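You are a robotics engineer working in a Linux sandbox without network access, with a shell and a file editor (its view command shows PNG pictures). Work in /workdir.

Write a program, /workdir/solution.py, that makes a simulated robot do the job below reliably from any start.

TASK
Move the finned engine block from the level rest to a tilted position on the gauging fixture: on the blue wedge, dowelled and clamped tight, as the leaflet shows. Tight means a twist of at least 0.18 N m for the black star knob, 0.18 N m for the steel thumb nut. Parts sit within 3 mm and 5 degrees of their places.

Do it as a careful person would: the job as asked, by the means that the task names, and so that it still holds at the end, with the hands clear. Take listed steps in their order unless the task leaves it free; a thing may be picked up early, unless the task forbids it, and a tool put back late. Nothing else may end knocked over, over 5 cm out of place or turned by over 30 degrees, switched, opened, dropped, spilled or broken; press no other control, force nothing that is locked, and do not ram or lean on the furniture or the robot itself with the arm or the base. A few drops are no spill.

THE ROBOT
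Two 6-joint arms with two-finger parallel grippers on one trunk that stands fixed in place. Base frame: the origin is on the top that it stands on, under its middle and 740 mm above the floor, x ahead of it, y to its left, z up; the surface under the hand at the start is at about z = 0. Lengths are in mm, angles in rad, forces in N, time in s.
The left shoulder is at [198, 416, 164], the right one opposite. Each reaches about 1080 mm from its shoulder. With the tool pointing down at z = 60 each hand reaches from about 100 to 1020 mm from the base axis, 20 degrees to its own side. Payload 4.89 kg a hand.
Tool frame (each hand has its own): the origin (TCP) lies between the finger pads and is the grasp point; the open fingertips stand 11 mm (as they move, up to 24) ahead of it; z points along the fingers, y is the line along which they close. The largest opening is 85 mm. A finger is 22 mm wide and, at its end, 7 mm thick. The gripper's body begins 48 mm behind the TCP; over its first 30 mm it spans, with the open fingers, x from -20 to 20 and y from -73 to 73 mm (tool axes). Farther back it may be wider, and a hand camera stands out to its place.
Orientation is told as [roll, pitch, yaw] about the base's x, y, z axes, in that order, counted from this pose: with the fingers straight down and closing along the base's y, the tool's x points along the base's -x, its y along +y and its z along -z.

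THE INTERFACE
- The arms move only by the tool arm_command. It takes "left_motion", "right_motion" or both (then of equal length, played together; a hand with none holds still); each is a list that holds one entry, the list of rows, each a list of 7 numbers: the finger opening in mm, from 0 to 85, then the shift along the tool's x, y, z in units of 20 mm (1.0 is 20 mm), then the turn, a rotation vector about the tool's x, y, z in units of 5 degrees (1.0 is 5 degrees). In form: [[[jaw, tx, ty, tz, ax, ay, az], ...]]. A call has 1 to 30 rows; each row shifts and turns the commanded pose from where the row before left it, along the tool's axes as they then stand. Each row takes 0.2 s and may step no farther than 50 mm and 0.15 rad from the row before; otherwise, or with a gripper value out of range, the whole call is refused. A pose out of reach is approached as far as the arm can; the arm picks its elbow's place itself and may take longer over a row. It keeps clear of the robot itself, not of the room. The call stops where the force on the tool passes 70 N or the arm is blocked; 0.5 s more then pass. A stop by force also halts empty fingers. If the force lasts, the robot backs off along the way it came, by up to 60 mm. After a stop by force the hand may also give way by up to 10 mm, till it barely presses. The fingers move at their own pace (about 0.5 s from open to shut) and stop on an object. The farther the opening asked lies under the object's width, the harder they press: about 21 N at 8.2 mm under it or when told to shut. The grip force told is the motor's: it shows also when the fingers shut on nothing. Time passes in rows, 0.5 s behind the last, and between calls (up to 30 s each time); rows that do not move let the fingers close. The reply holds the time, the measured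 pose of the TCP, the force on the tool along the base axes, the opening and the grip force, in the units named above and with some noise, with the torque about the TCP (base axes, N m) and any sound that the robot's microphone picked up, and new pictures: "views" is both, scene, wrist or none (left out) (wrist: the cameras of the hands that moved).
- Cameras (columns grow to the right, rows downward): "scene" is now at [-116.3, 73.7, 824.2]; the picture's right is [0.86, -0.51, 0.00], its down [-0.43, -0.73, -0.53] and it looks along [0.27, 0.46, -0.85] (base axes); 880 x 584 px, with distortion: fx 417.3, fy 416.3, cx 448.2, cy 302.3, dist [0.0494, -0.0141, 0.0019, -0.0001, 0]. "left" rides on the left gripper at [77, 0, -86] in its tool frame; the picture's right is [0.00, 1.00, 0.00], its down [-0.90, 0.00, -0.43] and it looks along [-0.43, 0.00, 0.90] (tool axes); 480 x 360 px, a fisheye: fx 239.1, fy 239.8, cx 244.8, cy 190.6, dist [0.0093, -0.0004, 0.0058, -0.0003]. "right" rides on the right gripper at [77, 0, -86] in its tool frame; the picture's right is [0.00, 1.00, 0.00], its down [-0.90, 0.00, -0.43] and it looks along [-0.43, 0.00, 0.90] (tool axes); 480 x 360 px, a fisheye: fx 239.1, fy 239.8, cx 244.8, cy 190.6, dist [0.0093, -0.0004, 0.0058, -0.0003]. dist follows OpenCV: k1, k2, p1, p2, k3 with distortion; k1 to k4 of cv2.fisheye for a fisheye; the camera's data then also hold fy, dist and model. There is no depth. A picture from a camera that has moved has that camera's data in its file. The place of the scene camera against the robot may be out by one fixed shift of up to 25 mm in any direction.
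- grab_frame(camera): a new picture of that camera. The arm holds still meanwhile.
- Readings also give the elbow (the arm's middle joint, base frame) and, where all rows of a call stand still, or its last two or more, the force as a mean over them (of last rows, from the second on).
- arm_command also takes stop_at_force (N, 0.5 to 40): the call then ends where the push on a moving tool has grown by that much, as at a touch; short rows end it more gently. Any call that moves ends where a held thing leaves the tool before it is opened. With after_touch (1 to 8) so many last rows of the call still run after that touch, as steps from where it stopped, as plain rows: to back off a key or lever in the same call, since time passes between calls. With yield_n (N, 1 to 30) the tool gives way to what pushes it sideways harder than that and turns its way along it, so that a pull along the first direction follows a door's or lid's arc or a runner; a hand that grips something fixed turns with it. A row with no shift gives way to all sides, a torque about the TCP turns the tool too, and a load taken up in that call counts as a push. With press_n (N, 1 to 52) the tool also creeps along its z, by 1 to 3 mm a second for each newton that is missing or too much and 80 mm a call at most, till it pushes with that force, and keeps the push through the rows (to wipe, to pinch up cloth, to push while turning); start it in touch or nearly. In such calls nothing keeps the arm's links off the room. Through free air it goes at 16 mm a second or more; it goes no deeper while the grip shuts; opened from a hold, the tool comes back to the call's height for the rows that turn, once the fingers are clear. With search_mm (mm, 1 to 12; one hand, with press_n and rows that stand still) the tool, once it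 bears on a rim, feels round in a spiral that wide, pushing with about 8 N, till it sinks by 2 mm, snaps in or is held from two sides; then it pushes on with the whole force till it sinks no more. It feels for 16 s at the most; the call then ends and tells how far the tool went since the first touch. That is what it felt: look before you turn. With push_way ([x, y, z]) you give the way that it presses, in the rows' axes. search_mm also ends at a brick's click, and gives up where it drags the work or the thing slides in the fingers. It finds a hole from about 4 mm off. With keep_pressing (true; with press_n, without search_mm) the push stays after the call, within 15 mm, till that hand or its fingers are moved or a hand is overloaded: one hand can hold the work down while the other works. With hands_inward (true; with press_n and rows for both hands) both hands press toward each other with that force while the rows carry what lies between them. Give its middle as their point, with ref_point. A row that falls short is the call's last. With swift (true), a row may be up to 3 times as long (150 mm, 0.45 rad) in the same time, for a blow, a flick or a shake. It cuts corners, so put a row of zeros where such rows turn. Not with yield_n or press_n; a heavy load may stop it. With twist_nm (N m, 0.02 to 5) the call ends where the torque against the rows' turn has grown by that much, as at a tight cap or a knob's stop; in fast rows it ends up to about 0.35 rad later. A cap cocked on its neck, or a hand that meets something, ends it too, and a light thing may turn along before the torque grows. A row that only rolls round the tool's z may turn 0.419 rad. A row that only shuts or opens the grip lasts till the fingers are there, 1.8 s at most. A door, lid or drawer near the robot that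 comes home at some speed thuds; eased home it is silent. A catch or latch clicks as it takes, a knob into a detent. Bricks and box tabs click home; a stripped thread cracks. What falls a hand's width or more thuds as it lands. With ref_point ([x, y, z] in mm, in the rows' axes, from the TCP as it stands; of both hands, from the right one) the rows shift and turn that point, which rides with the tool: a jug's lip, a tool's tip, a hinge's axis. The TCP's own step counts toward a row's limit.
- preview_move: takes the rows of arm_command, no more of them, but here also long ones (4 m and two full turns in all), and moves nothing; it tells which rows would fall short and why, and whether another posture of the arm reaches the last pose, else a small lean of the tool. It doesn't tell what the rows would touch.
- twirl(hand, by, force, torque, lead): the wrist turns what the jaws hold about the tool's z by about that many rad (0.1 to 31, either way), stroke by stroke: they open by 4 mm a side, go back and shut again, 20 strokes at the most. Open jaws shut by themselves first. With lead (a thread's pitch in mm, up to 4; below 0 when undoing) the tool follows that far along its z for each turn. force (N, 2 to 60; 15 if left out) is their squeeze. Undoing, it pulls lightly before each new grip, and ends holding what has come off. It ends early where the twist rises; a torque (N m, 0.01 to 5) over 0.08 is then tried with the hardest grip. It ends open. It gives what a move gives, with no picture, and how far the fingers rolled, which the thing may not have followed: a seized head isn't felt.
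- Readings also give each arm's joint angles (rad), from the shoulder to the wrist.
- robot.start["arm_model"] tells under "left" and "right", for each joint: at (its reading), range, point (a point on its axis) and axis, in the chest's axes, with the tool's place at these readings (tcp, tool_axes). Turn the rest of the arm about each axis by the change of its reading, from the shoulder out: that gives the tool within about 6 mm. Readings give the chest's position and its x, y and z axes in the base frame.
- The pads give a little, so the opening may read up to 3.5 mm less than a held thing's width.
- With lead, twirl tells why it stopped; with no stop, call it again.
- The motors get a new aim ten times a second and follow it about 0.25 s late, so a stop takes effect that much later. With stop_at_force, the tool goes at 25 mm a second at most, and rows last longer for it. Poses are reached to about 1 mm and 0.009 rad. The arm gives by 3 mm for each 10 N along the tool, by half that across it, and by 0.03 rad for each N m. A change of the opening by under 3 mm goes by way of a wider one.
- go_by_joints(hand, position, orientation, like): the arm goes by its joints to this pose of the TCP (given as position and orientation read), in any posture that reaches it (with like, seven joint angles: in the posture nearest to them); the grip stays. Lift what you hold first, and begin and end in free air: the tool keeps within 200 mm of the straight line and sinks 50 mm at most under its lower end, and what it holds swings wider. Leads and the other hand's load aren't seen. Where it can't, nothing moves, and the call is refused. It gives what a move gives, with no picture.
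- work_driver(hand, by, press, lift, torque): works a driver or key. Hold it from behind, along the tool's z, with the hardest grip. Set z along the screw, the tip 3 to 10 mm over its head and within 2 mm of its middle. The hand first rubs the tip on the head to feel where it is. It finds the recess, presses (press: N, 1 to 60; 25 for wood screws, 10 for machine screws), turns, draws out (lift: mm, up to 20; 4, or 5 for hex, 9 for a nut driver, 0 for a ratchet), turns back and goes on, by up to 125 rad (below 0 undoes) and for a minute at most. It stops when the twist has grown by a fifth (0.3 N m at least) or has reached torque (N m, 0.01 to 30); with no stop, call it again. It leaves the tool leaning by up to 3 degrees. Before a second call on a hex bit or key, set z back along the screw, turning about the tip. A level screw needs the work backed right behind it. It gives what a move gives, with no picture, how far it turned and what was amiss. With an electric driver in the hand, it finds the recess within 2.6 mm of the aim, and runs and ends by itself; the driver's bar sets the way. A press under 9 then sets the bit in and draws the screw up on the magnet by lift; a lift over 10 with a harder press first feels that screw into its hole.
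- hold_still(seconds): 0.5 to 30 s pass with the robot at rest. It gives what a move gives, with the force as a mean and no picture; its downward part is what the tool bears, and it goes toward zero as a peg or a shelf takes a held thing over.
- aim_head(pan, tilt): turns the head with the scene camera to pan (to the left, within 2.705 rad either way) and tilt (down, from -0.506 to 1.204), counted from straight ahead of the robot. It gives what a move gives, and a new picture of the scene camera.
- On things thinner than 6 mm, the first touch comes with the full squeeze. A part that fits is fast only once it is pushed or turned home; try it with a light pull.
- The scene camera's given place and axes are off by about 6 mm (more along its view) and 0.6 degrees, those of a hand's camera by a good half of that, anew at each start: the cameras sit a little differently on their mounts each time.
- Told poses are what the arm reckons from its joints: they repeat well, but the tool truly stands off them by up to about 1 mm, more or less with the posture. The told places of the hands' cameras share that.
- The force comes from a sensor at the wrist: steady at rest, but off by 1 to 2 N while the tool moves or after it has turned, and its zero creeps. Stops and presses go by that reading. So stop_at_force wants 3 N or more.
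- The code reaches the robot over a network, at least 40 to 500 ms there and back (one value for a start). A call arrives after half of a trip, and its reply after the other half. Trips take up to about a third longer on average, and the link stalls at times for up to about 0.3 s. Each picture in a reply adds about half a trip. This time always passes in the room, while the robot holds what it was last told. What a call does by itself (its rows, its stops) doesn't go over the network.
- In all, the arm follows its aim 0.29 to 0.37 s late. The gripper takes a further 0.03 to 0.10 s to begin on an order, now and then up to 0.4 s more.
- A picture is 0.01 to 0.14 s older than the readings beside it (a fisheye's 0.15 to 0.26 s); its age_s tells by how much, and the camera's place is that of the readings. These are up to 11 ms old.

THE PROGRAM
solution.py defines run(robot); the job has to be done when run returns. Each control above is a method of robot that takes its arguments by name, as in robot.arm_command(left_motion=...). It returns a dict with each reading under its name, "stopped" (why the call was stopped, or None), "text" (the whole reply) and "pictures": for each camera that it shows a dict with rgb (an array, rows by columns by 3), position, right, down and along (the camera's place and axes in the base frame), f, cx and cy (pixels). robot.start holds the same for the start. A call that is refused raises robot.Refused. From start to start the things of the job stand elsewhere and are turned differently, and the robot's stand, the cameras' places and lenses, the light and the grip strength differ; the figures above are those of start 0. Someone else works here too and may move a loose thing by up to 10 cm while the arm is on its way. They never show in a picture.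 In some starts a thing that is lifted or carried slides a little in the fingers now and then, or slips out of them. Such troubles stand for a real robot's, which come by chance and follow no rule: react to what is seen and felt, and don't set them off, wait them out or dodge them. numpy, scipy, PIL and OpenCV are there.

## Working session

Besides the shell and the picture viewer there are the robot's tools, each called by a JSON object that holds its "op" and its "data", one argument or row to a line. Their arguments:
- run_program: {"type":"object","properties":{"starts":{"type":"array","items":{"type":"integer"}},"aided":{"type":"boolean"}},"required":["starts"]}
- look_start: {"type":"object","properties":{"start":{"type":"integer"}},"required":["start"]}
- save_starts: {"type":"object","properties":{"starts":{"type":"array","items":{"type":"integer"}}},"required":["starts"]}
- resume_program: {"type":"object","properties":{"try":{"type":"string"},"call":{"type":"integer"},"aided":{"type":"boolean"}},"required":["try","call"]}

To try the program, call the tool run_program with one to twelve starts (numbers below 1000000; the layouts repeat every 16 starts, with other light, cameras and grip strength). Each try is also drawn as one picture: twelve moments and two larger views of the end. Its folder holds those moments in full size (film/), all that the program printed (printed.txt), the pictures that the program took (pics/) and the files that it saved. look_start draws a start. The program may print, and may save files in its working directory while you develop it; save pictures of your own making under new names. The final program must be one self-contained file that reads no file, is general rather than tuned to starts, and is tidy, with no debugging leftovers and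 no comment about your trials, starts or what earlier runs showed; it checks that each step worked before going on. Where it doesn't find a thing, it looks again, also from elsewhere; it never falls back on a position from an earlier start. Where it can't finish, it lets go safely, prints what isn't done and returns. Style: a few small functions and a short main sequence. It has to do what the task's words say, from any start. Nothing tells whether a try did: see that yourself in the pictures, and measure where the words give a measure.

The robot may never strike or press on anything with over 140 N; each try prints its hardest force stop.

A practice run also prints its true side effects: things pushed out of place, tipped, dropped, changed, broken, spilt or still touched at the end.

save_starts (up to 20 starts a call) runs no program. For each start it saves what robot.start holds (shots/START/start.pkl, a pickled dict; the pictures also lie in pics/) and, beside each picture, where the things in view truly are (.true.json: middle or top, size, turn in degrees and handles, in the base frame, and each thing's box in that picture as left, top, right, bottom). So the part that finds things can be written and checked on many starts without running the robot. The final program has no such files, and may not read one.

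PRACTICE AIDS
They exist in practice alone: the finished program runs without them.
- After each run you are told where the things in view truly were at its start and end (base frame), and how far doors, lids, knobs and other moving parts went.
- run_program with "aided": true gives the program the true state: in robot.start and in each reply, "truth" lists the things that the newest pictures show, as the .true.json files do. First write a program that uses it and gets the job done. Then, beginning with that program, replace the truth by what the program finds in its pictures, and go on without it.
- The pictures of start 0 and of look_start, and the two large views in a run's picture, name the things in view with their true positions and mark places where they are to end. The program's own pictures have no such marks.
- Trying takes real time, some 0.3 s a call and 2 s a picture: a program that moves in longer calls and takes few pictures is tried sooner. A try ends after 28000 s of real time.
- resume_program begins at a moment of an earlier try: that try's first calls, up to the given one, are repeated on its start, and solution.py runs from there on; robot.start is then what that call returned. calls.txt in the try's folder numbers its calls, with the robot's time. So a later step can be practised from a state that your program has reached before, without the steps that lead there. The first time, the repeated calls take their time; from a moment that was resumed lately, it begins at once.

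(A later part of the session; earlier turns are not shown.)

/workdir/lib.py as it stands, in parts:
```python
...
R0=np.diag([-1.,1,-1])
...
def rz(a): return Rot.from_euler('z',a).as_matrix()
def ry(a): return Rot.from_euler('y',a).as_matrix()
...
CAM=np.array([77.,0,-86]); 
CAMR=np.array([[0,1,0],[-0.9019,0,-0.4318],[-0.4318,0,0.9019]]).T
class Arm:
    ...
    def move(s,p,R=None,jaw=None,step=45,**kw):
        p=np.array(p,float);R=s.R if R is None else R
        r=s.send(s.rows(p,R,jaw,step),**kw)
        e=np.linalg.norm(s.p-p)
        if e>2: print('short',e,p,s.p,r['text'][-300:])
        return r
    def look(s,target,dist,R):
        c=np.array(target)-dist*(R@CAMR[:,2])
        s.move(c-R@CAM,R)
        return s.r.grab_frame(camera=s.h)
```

View /workdir/pics/m.png

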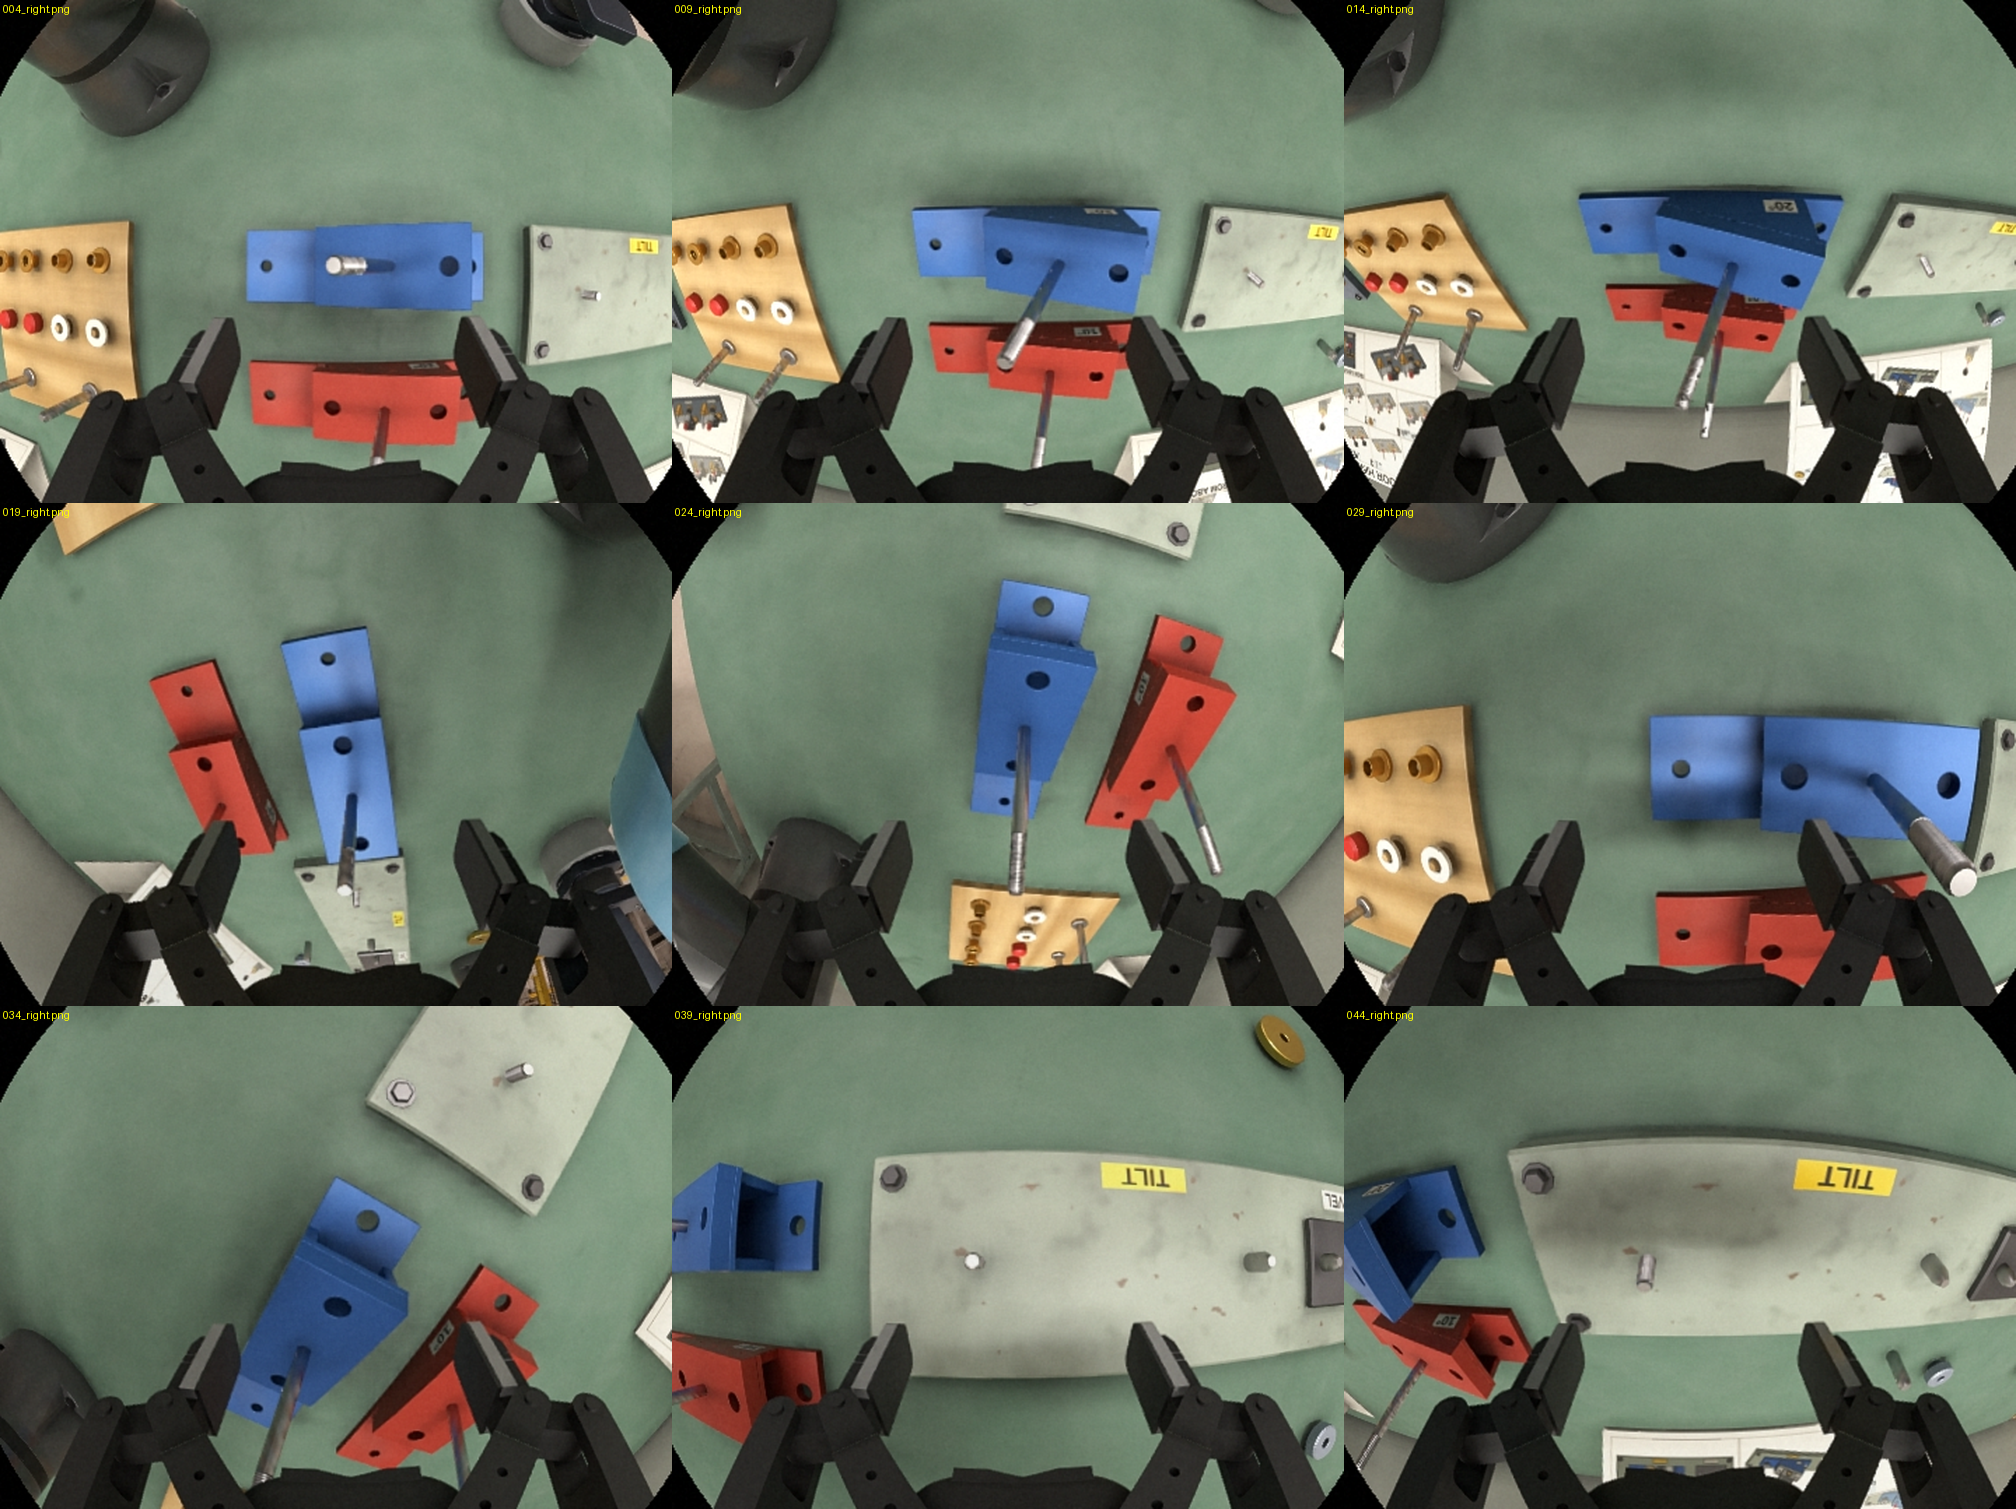

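View /workdir/pics/m2.png

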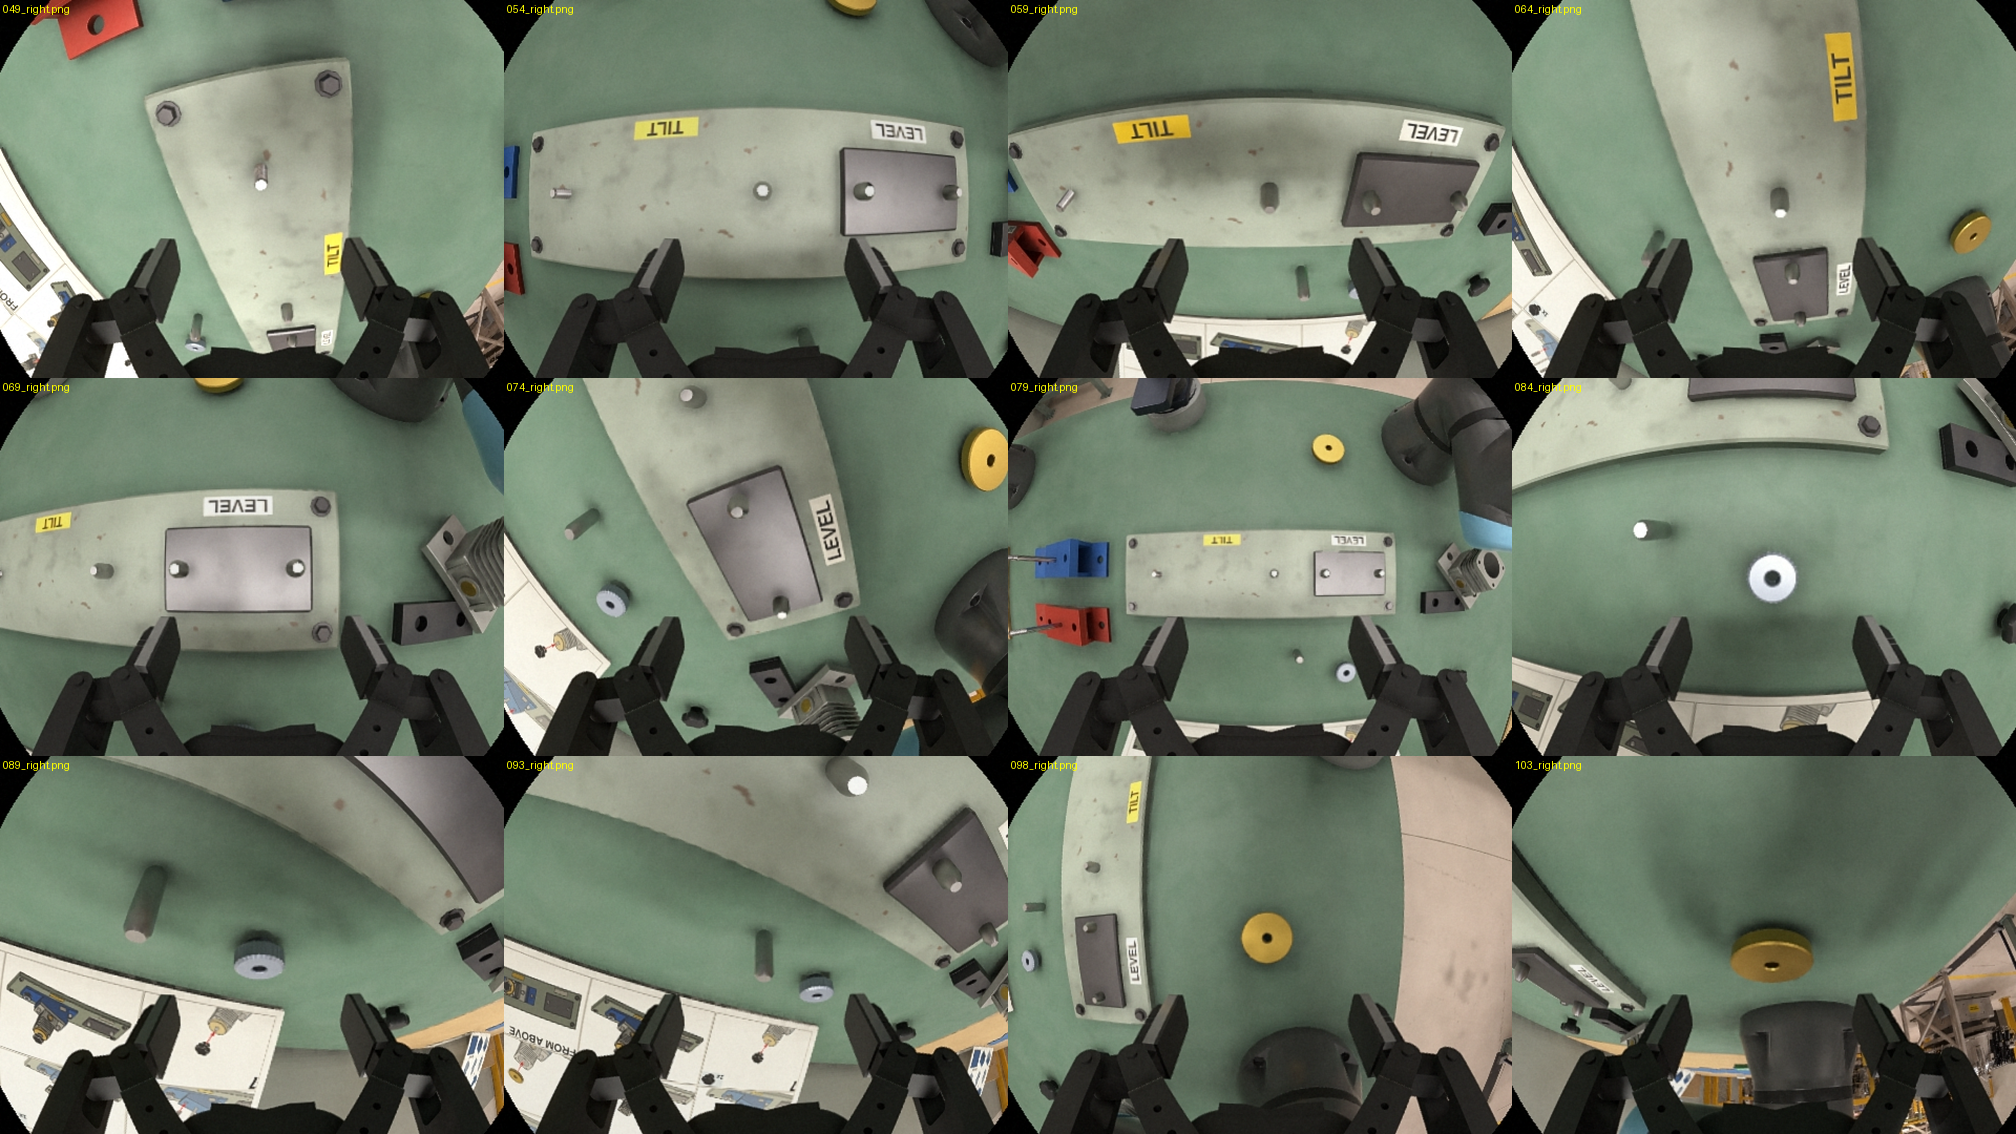

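```bash
cd /workdir; cat >> lib.py <<'E'
def camR(az,el):
    "tool R so that camera looks in azimuth az, el below horizontal"
    return rz(az)@ry(-(np.pi/2-el-0.4466))@R0
def views(a,t,dist,L,safe=190):
    for az,el in L:
        R=camR(np.radians(az),np.radians(el))
        c=np.array(t)-dist*(R@CAMR[:,2]);p=c-R@CAM
        if a.p[2]<safe-5: a.move(a.p+[0,0,safe-a.p[2]])
        a.move([p[0],p[1],max(p[2],safe)],R)
        a.look(t,dist,R);print(t,az,el,a.p,a.last[a.h+'_joint angles'])
E
cat > exp/e3.py <<'E'
def run(robot):
    a=Arm(robot,'left')
    T={t['name']:t for t in robot.start['truth']}
    b=T['finned engine block']
    if b['tilt']==0:
        views(a,b['centre'],190,[(2,90),(2,64),(2,35),(47,45),(92,40),(137,45),(182,60),(182,35)],170)
        views(a,T['black star knob']['centre'],150,[(90,85),(90,30)],170)
        views(a,[379,550,6],160,[(0,80),(30,50)],170)
    else:
        views(a,b['centre'],180,[(39,90),(129,90),(129,35),(90,45),(-51,45),(39,35)],170)
E
cat lib.py exp/e3.py > solution.py
```

```text
(no output)
```

{"op": "run_program", "data": {
  "starts": [10,1],
  "aided": true
}}

```text
start 10: the program ran to its end; ended at 75 s after 47 calls; force stops 0; side effects: none; picture: runs/006_start10/film.png
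truly, at the start (base frame, mm): blue tilt wedge middle [260.0, 187.0, 50.0], turned -90.0 degrees; steel dowel middle [123.0, 593.0, 18.0], turned -66.0 degrees; steel dowel middle [379.0, 550.0, 6.0], turned 102.0 degrees; finned engine block middle [272.0, 934.0, 39.0], turned 92.0 degrees; brass clamp disc middle [430.0, 608.0, 8.0], turned 159.0 degrees; steel thumb nut middle [102.0, 656.0, 9.0], turned 8.0 degrees; black star knob middle [186.0, 787.0, 13.0], turned 80.0 degrees; hinge pin middle [385.0, -63.0, 47.0], turned -90.0 degrees; nylon washer middle [320.0, -37.0, 21.0], turned -90.0 degrees; dowel holder middle [330.0, 840.0, 8.0], turned -90.0 degrees; nylon washer middle [320.0, -89.0, 21.0], turned -90.0 degrees; flanged bush middle [255.0, -37.0, 18.0], turned -90.0 degrees; hinge pin middle [385.0, -167.0, 47.0], turned -90.0 degrees; red tilt wedge middle [365.0, 194.0, 58.0], turned -90.0 degrees; flanged bush middle [255.0, -89.0, 18.0], turned -90.0 degrees; peg board middle [320.0, -115.0, 13.0], turned -90.0 degrees
truly, at the end (base frame, mm): blue tilt wedge middle [260.0, 187.0, 50.0], turned -90.0 degrees; steel dowel middle [379.0, 550.0, 6.0], turned 102.0 degrees; finned engine block middle [272.0, 934.0, 39.0], turned 92.0 degrees; brass clamp disc middle [430.0, 608.0, 8.0], turned 159.0 degrees; steel thumb nut middle [102.0, 656.0, 9.0], turned 8.0 degrees; black star knob middle [270.0, 772.0, 13.0], turned 90.0 degrees; leaflet middle [583.0, 485.0, 133.0], turned -92.0 degrees; dowel holder middle [330.0, 840.0, 8.0], turned -90.0 degrees; hinge pin middle [385.0, -63.0, 47.0], turned -90.0 degrees; nylon washer middle [320.0, -37.0, 21.0], turned -90.0 degrees; nylon washer middle [320.0, -89.0, 21.0], turned -90.0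 degrees; red tilt wedge middle [365.0, 194.0, 58.0], turned -90.0 degrees; flanged bush middle [255.0, -37.0, 18.0], turned -90.0 degrees; hinge pin middle [385.0, -167.0, 47.0], turned -90.0 degrees; flanged bush middle [255.0, -89.0, 18.0], turned -90.0 degrees; peg board middle [320.0, -115.0, 13.0], turned -90.0 degrees
[272.0, 934.0, 39.0] 2 90 [303.6 935.3 118.3] [-1.197, 0.419, 0.0, 1.677, 1.908, 1.976, -1.122]
[272.0, 934.0, 39.0] 2 64 [266.  933.5 123.3] [-1.438, 0.251, 0.0, 1.885, 2.135, 1.56, -1.396]
[272.0, 934.0, 39.0] 2 35 [225.6 932.3 110.7] [-1.744, 0.216, 0.0, 2.046, 2.18, 1.063, -1.733]
[272.0, 934.0, 39.0] 47 45 [249.  909.8 117.8] [-1.573, 0.108, 0.0, 2.204, 2.559, 1.339, -0.728]
[272.0, 934.0, 39.0] 92 40 [272.9 894.5 114.8] [-1.363, 0.133, 0.0, 2.272, 2.82, 1.669, 0.222]
[272.0, 934.0, 39.0] 137 45 [296.4 911.2 117.2] [-1.232, 0.248, 0.0, 1.997, 2.384, 1.881, 1.14]
[272.0, 934.0, 39.0] 182 60 [284.  934.1 123.4] [-1.367, 0.283, 0.0, 1.841, 2.11, 1.649, 1.81]
[272.0, 934.0, 39.0] 182 35 [318.3 935.  110.8] [-1.154, 0.471, 0.0, 1.627, 1.85, 2.028, 2.08]
[186.0, 787.0, 13.0] 90 85 [185.7 815.6  55.4] [-1.588, 0.222, 0.0, 2.079, 1.937, 1.576, -0.016]
short 42.52949331066113 [186.         769.23702061  60.57163743] [185.8 769.  103.1] : 0.0
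right_joint angles: [0.71, 0.131, 0.0, 1.494, 1.625, 1.571, 0.71]
right_elbow: [96.9, -379.2, 584.9]
left joints allow a turn about the tool's z of: [2.967, -2.967]
chest position: [0.1, -0.1, 163.9]
chest axes: [[1.0, 0.0, 0.0], [0.0, 1.0, 0.0], [0.0, 0.0, 1.0]]
head pan, tilt: [0.745, 0.944]
[186.0, 787.0, 13.0] 90 30 [185.8 769.  103.1] [-1.607, -0.188, 0.0, 2.78, 3.187, 1.552, -0.03]
[379, 550, 6] 0 80 [402.  549.9  60.2] [-0.628, 0.065, 0.0, 2.276, 2.114, 1.73, -0.606]
[379, 550, 6] 30 50 [372.3 546.9  64.4] [-0.86, -0.253, 0.0, 2.697, 2.681, 1.489, -0.333]

start 1: the program ran to its end; ended at 35 s after 23 calls; force stops 0; side effects: none; picture: runs/006_start1/film.png
truly, at the start (base frame, mm): blue tilt wedge middle [260.0, 187.0, 50.0], turned -90.0 degrees; steel dowel middle [496.0, 904.0, 18.0], turned 91.0 degrees; steel dowel middle [451.0, 708.0, 18.0], turned 122.0 degrees; finned engine block middle [231.0, 825.0, 28.0], turned 39.0 degrees; brass clamp disc middle [421.0, 641.0, 8.0], turned -38.0 degrees; steel thumb nut middle [256.0, 890.0, 9.0], turned -83.0 degrees; black star knob middle [156.0, 908.0, 13.0], turned 110.0 degrees; hinge pin middle [385.0, -63.0, 47.0], turned -90.0 degrees; nylon washer middle [320.0, -37.0, 21.0], turned -90.0 degrees; nylon washer middle [320.0, -89.0, 21.0], turned -90.0 degrees; red tilt wedge middle [365.0, 194.0, 58.0], turned -90.0 degrees; hinge pin middle [385.0, -167.0, 47.0], turned -90.0 degrees; dowel holder middle [330.0, 840.0, 8.0], turned -90.0 degrees; peg board middle [320.0, -115.0, 13.0], turned -90.0 degrees; flanged bush middle [255.0, -37.0, 18.0], turned -90.0 degrees; red locking cap middle [320.0, -141.0, 18.0], turned 0.0 degrees
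truly, at the end (base frame, mm): blue tilt wedge middle [260.0, 187.0, 50.0], turned -90.0 degrees; steel dowel middle [496.0, 904.0, 18.0], turned 91.0 degrees; steel dowel middle [451.0, 708.0, 18.0], turned 122.0 degrees; finned engine block middle [231.0, 825.0, 28.0], turned 39.0 degrees; brass clamp disc middle [421.0, 641.0, 8.0], turned -38.0 degrees; black star knob middle [156.0, 908.0, 13.0], turned 110.0 degrees; dowel holder middle [330.0, 840.0, 8.0], turned -90.0 degrees; hinge pin middle [385.0, -63.0, 47.0], turned -90.0 degrees; nylon washer middle [320.0, -37.0, 21.0], turned -90.0 degrees; nylon washer middle [320.0, -89.0, 21.0], turned -90.0 degrees; red tilt wedge middle [365.0, 194.0, 58.0], turned -90.0 degrees; hinge pin middle [385.0, -167.0, 47.0], turned -90.0 degrees; peg board middle [320.0, -115.0, 13.0], turned -90.0 degrees; flanged bush middle [255.0, -37.0, 18.0], turned -90.0 degrees; red locking cap middle [320.0, -141.0, 18.0], turned 0.0 degrees; flanged bush middle [255.0, -89.0, 18.0], turned -90.0 degrees
[231.0, 825.0, 28.0] 39 90 [257.  845.9  97.2] [-1.299, 0.307, 0.0, 1.85, 1.787, 1.817, -0.574]
[231.0, 825.0, 28.0] 129 90 [210.4 850.3  96.2] [-1.669, 0.213, 0.0, 1.979, 1.808, 1.332, 0.541]
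[231.0, 825.0, 28.0] 129 35 [255.2 794.3  94. ] [-1.159, 0.065, 0.0, 2.41, 2.726, 2.021, 1.037]
[231.0, 825.0, 28.0] 90 45 [230.3 798.5  99.9] [-1.45, -0.093, 0.0, 2.503, 2.745, 1.613, 0.12]
[231.0, 825.0, 28.0] -51 45 [214.2 845.2 100. ] [-1.632, 0.155, 0.0, 2.035, 1.908, 1.381, -2.55]
[231.0, 825.0, 28.0] 39 35 [202.  800.3  94.2] [-1.861, -0.171, 0.0, 2.609, 2.651, 1.096, -1.127]
```

```bash
cd /workdir; cat > crops.py <<'E'
import sys
from PIL import Image, ImageDraw
out,n,sc,w,h=sys.argv[1],int(sys.argv[2]),float(sys.argv[3]),int(sys.argv[4]),int(sys.argv[5]);fs=sys.argv[6:]
W,H=int(w*sc),int(h*sc)
M=Image.new('RGB',(W*n,H*((len(fs)+n-1)//n)))
for i,f in enumerate(fs):
    im=Image.open(f).convert('RGB').crop((245-w//2,190-h//2,245+w//2,190+h//2)).resize((W,H),Image.BICUBIC)
    ImageDraw.Draw(im).text((3,3),f.split('/')[-1],fill=(255,255,0))
    M.paste(im,((i%n)*W,(i//n)*H))
M.save(out)
E
python3 crops.py pics/m.png 6 2 160 160 $(ls runs/006_start10/pics/*left.png | tail -n +2) $(ls runs/006_start1/pics/*left.png | tail -n +2); cat runs/006_start10/calls.txt | tail -12
```

```text
36 55.1 s arm_command
37 57.6 s arm_command
38 59.2 s arm_command
39 59.7 s grab_frame
40 61.4 s arm_command
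41 65.3 s arm_command
42 67.0 s arm_command
43 67.5 s grab_frame
44 69.5 s arm_command
45 71.8 s arm_command
46 73.5 s arm_command
47 74.0 s grab_frame
```

View /workdir/pics/m.png

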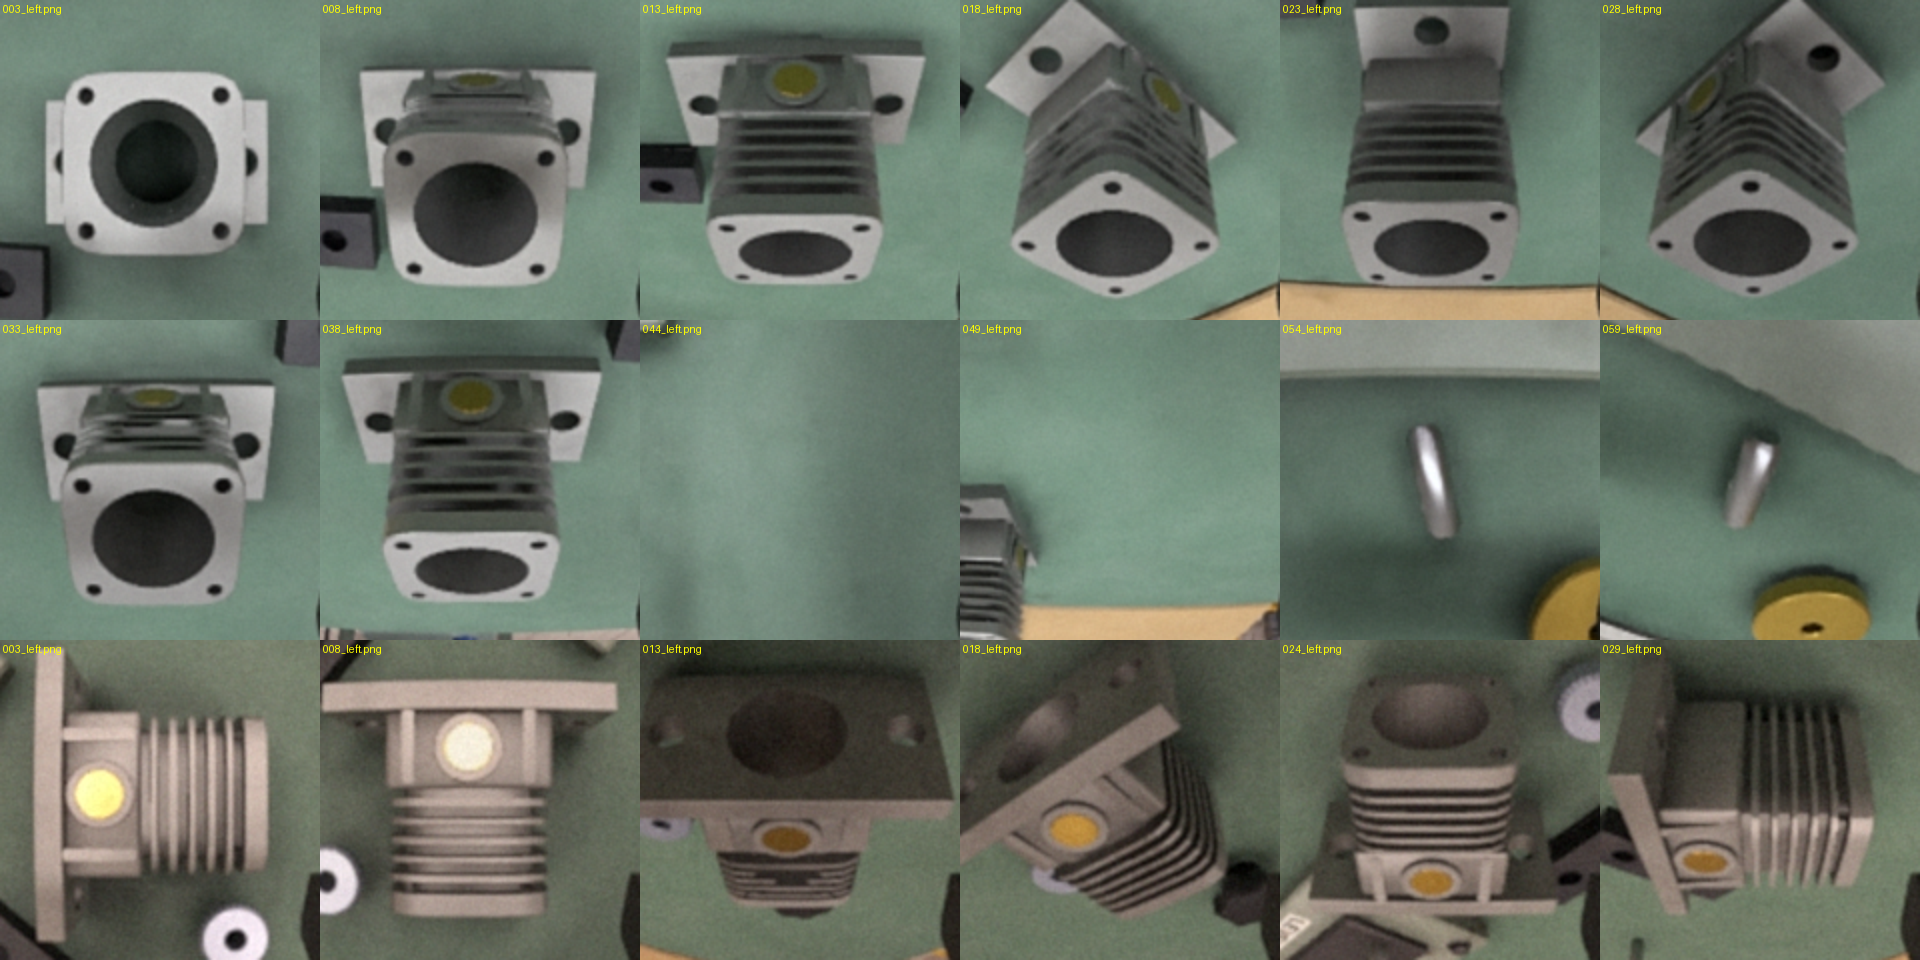

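```bash
cd /workdir; cat > vis.py <<'E'
import numpy as np, cv2, json, glob
from scipy.spatial.transform import Rotation as Rot
from scipy.optimize import least_squares
def load(f):
    d=json.load(open(f.replace('.png','.json')));d['rgb']=cv2.imread(f)[:,:,::-1].copy();d['file']=f;return d
def camframe(d,corr=None):
    R=np.array([d['right'],d['down'],d['along']]).T;u,s,v=np.linalg.svd(R);R=u@v;p=np.array(d['position'],float)
    if corr is not None: p=p+R@corr[:3];R=R@Rot.from_rotvec(corr[3:6]).as_matrix()
    return R,p
def proj(d,P,corr=None):
    R,p=camframe(d,corr);q=(np.asarray(P,float)-p)@R
    r=np.hypot(q[...,0],q[...,1])+1e-9;th=np.arctan2(r,q[...,2]);k=d['dist'];t2=th*th
    s=th*(1+t2*(k[0]+t2*(k[1]+t2*(k[2]+t2*k[3]))))/r
    return np.stack([d['f']*s*q[...,0]+d['cx'],d['fy']*s*q[...,1]+d['cy']],-1)
def rect(d,o,u,v,nu,nv,corr=None):
    g=np.array(o,float)+np.arange(nu)[None,:,None]*np.array(u)+np.arange(nv)[:,None,None]*np.array(v)
    m=proj(d,g,corr).astype(np.float32)
    return cv2.remap(d['rgb'],m[...,0],m[...,1],cv2.INTER_CUBIC)
def grid(im,o1,o2,s1,s2,step=10):
    im=im.copy();h,w=im.shape[:2]
    for i in range(w):
        a=o1+i*s1
        if abs(a/step-round(a/step))<1e-6:
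            cv2.line(im,(i,0),(i,6),(255,255,0),1);im[::6,i]=(255,255,0)
            if round(a/step)%2==0: cv2.putText(im,str(int(round(a))),(i-8,18),0,0.35,(255,0,0),1)
    for j in range(h):
        a=o2+j*s2
        if abs(a/step-round(a/step))<1e-6:
            im[j,::6]=(255,255,0);cv2.putText(im,str(int(round(a))),(0,j+4),0,0.35,(255,0,0),1)
    return im
def save(f,im): cv2.imwrite(f,np.ascontiguousarray(im[:,:,::-1]))
E
python3 - <<'E'
import sys;sys.path.insert(0,'/workdir')
from vis import *
D='/workdir/runs/005_start15/pics/%03d_right.png'
a=grid(rect(load(D%54),[220,-50,16],[0,.25,0],[.25,0,0],1600,560),-50,220,.25,.25)
b=grid(rect(load(D%14),[232,-320,120],[0,.25,0],[0,0,-.25],800,520),-320,120,.25,-.25)
c=grid(rect(load(D%14),[260,-320,150],[0,.25,0],[0,0,-.25],800,520),-320,150,.25,-.25)
e=grid(rect(load(D%4),[220,-320,6],[0,.25,0],[.25,0,0],800,320),-320,220,.25,.25)
f=grid(rect(load(D%59),[290,130,60],[0,.25,0],[0,0,-.25],800,320),130,60,.25,-.25)
save('/workdir/pics/m.png',np.vstack([a,np.hstack([b,c]),np.hstack([e,f])]))
E
```

```text
(no output)
```

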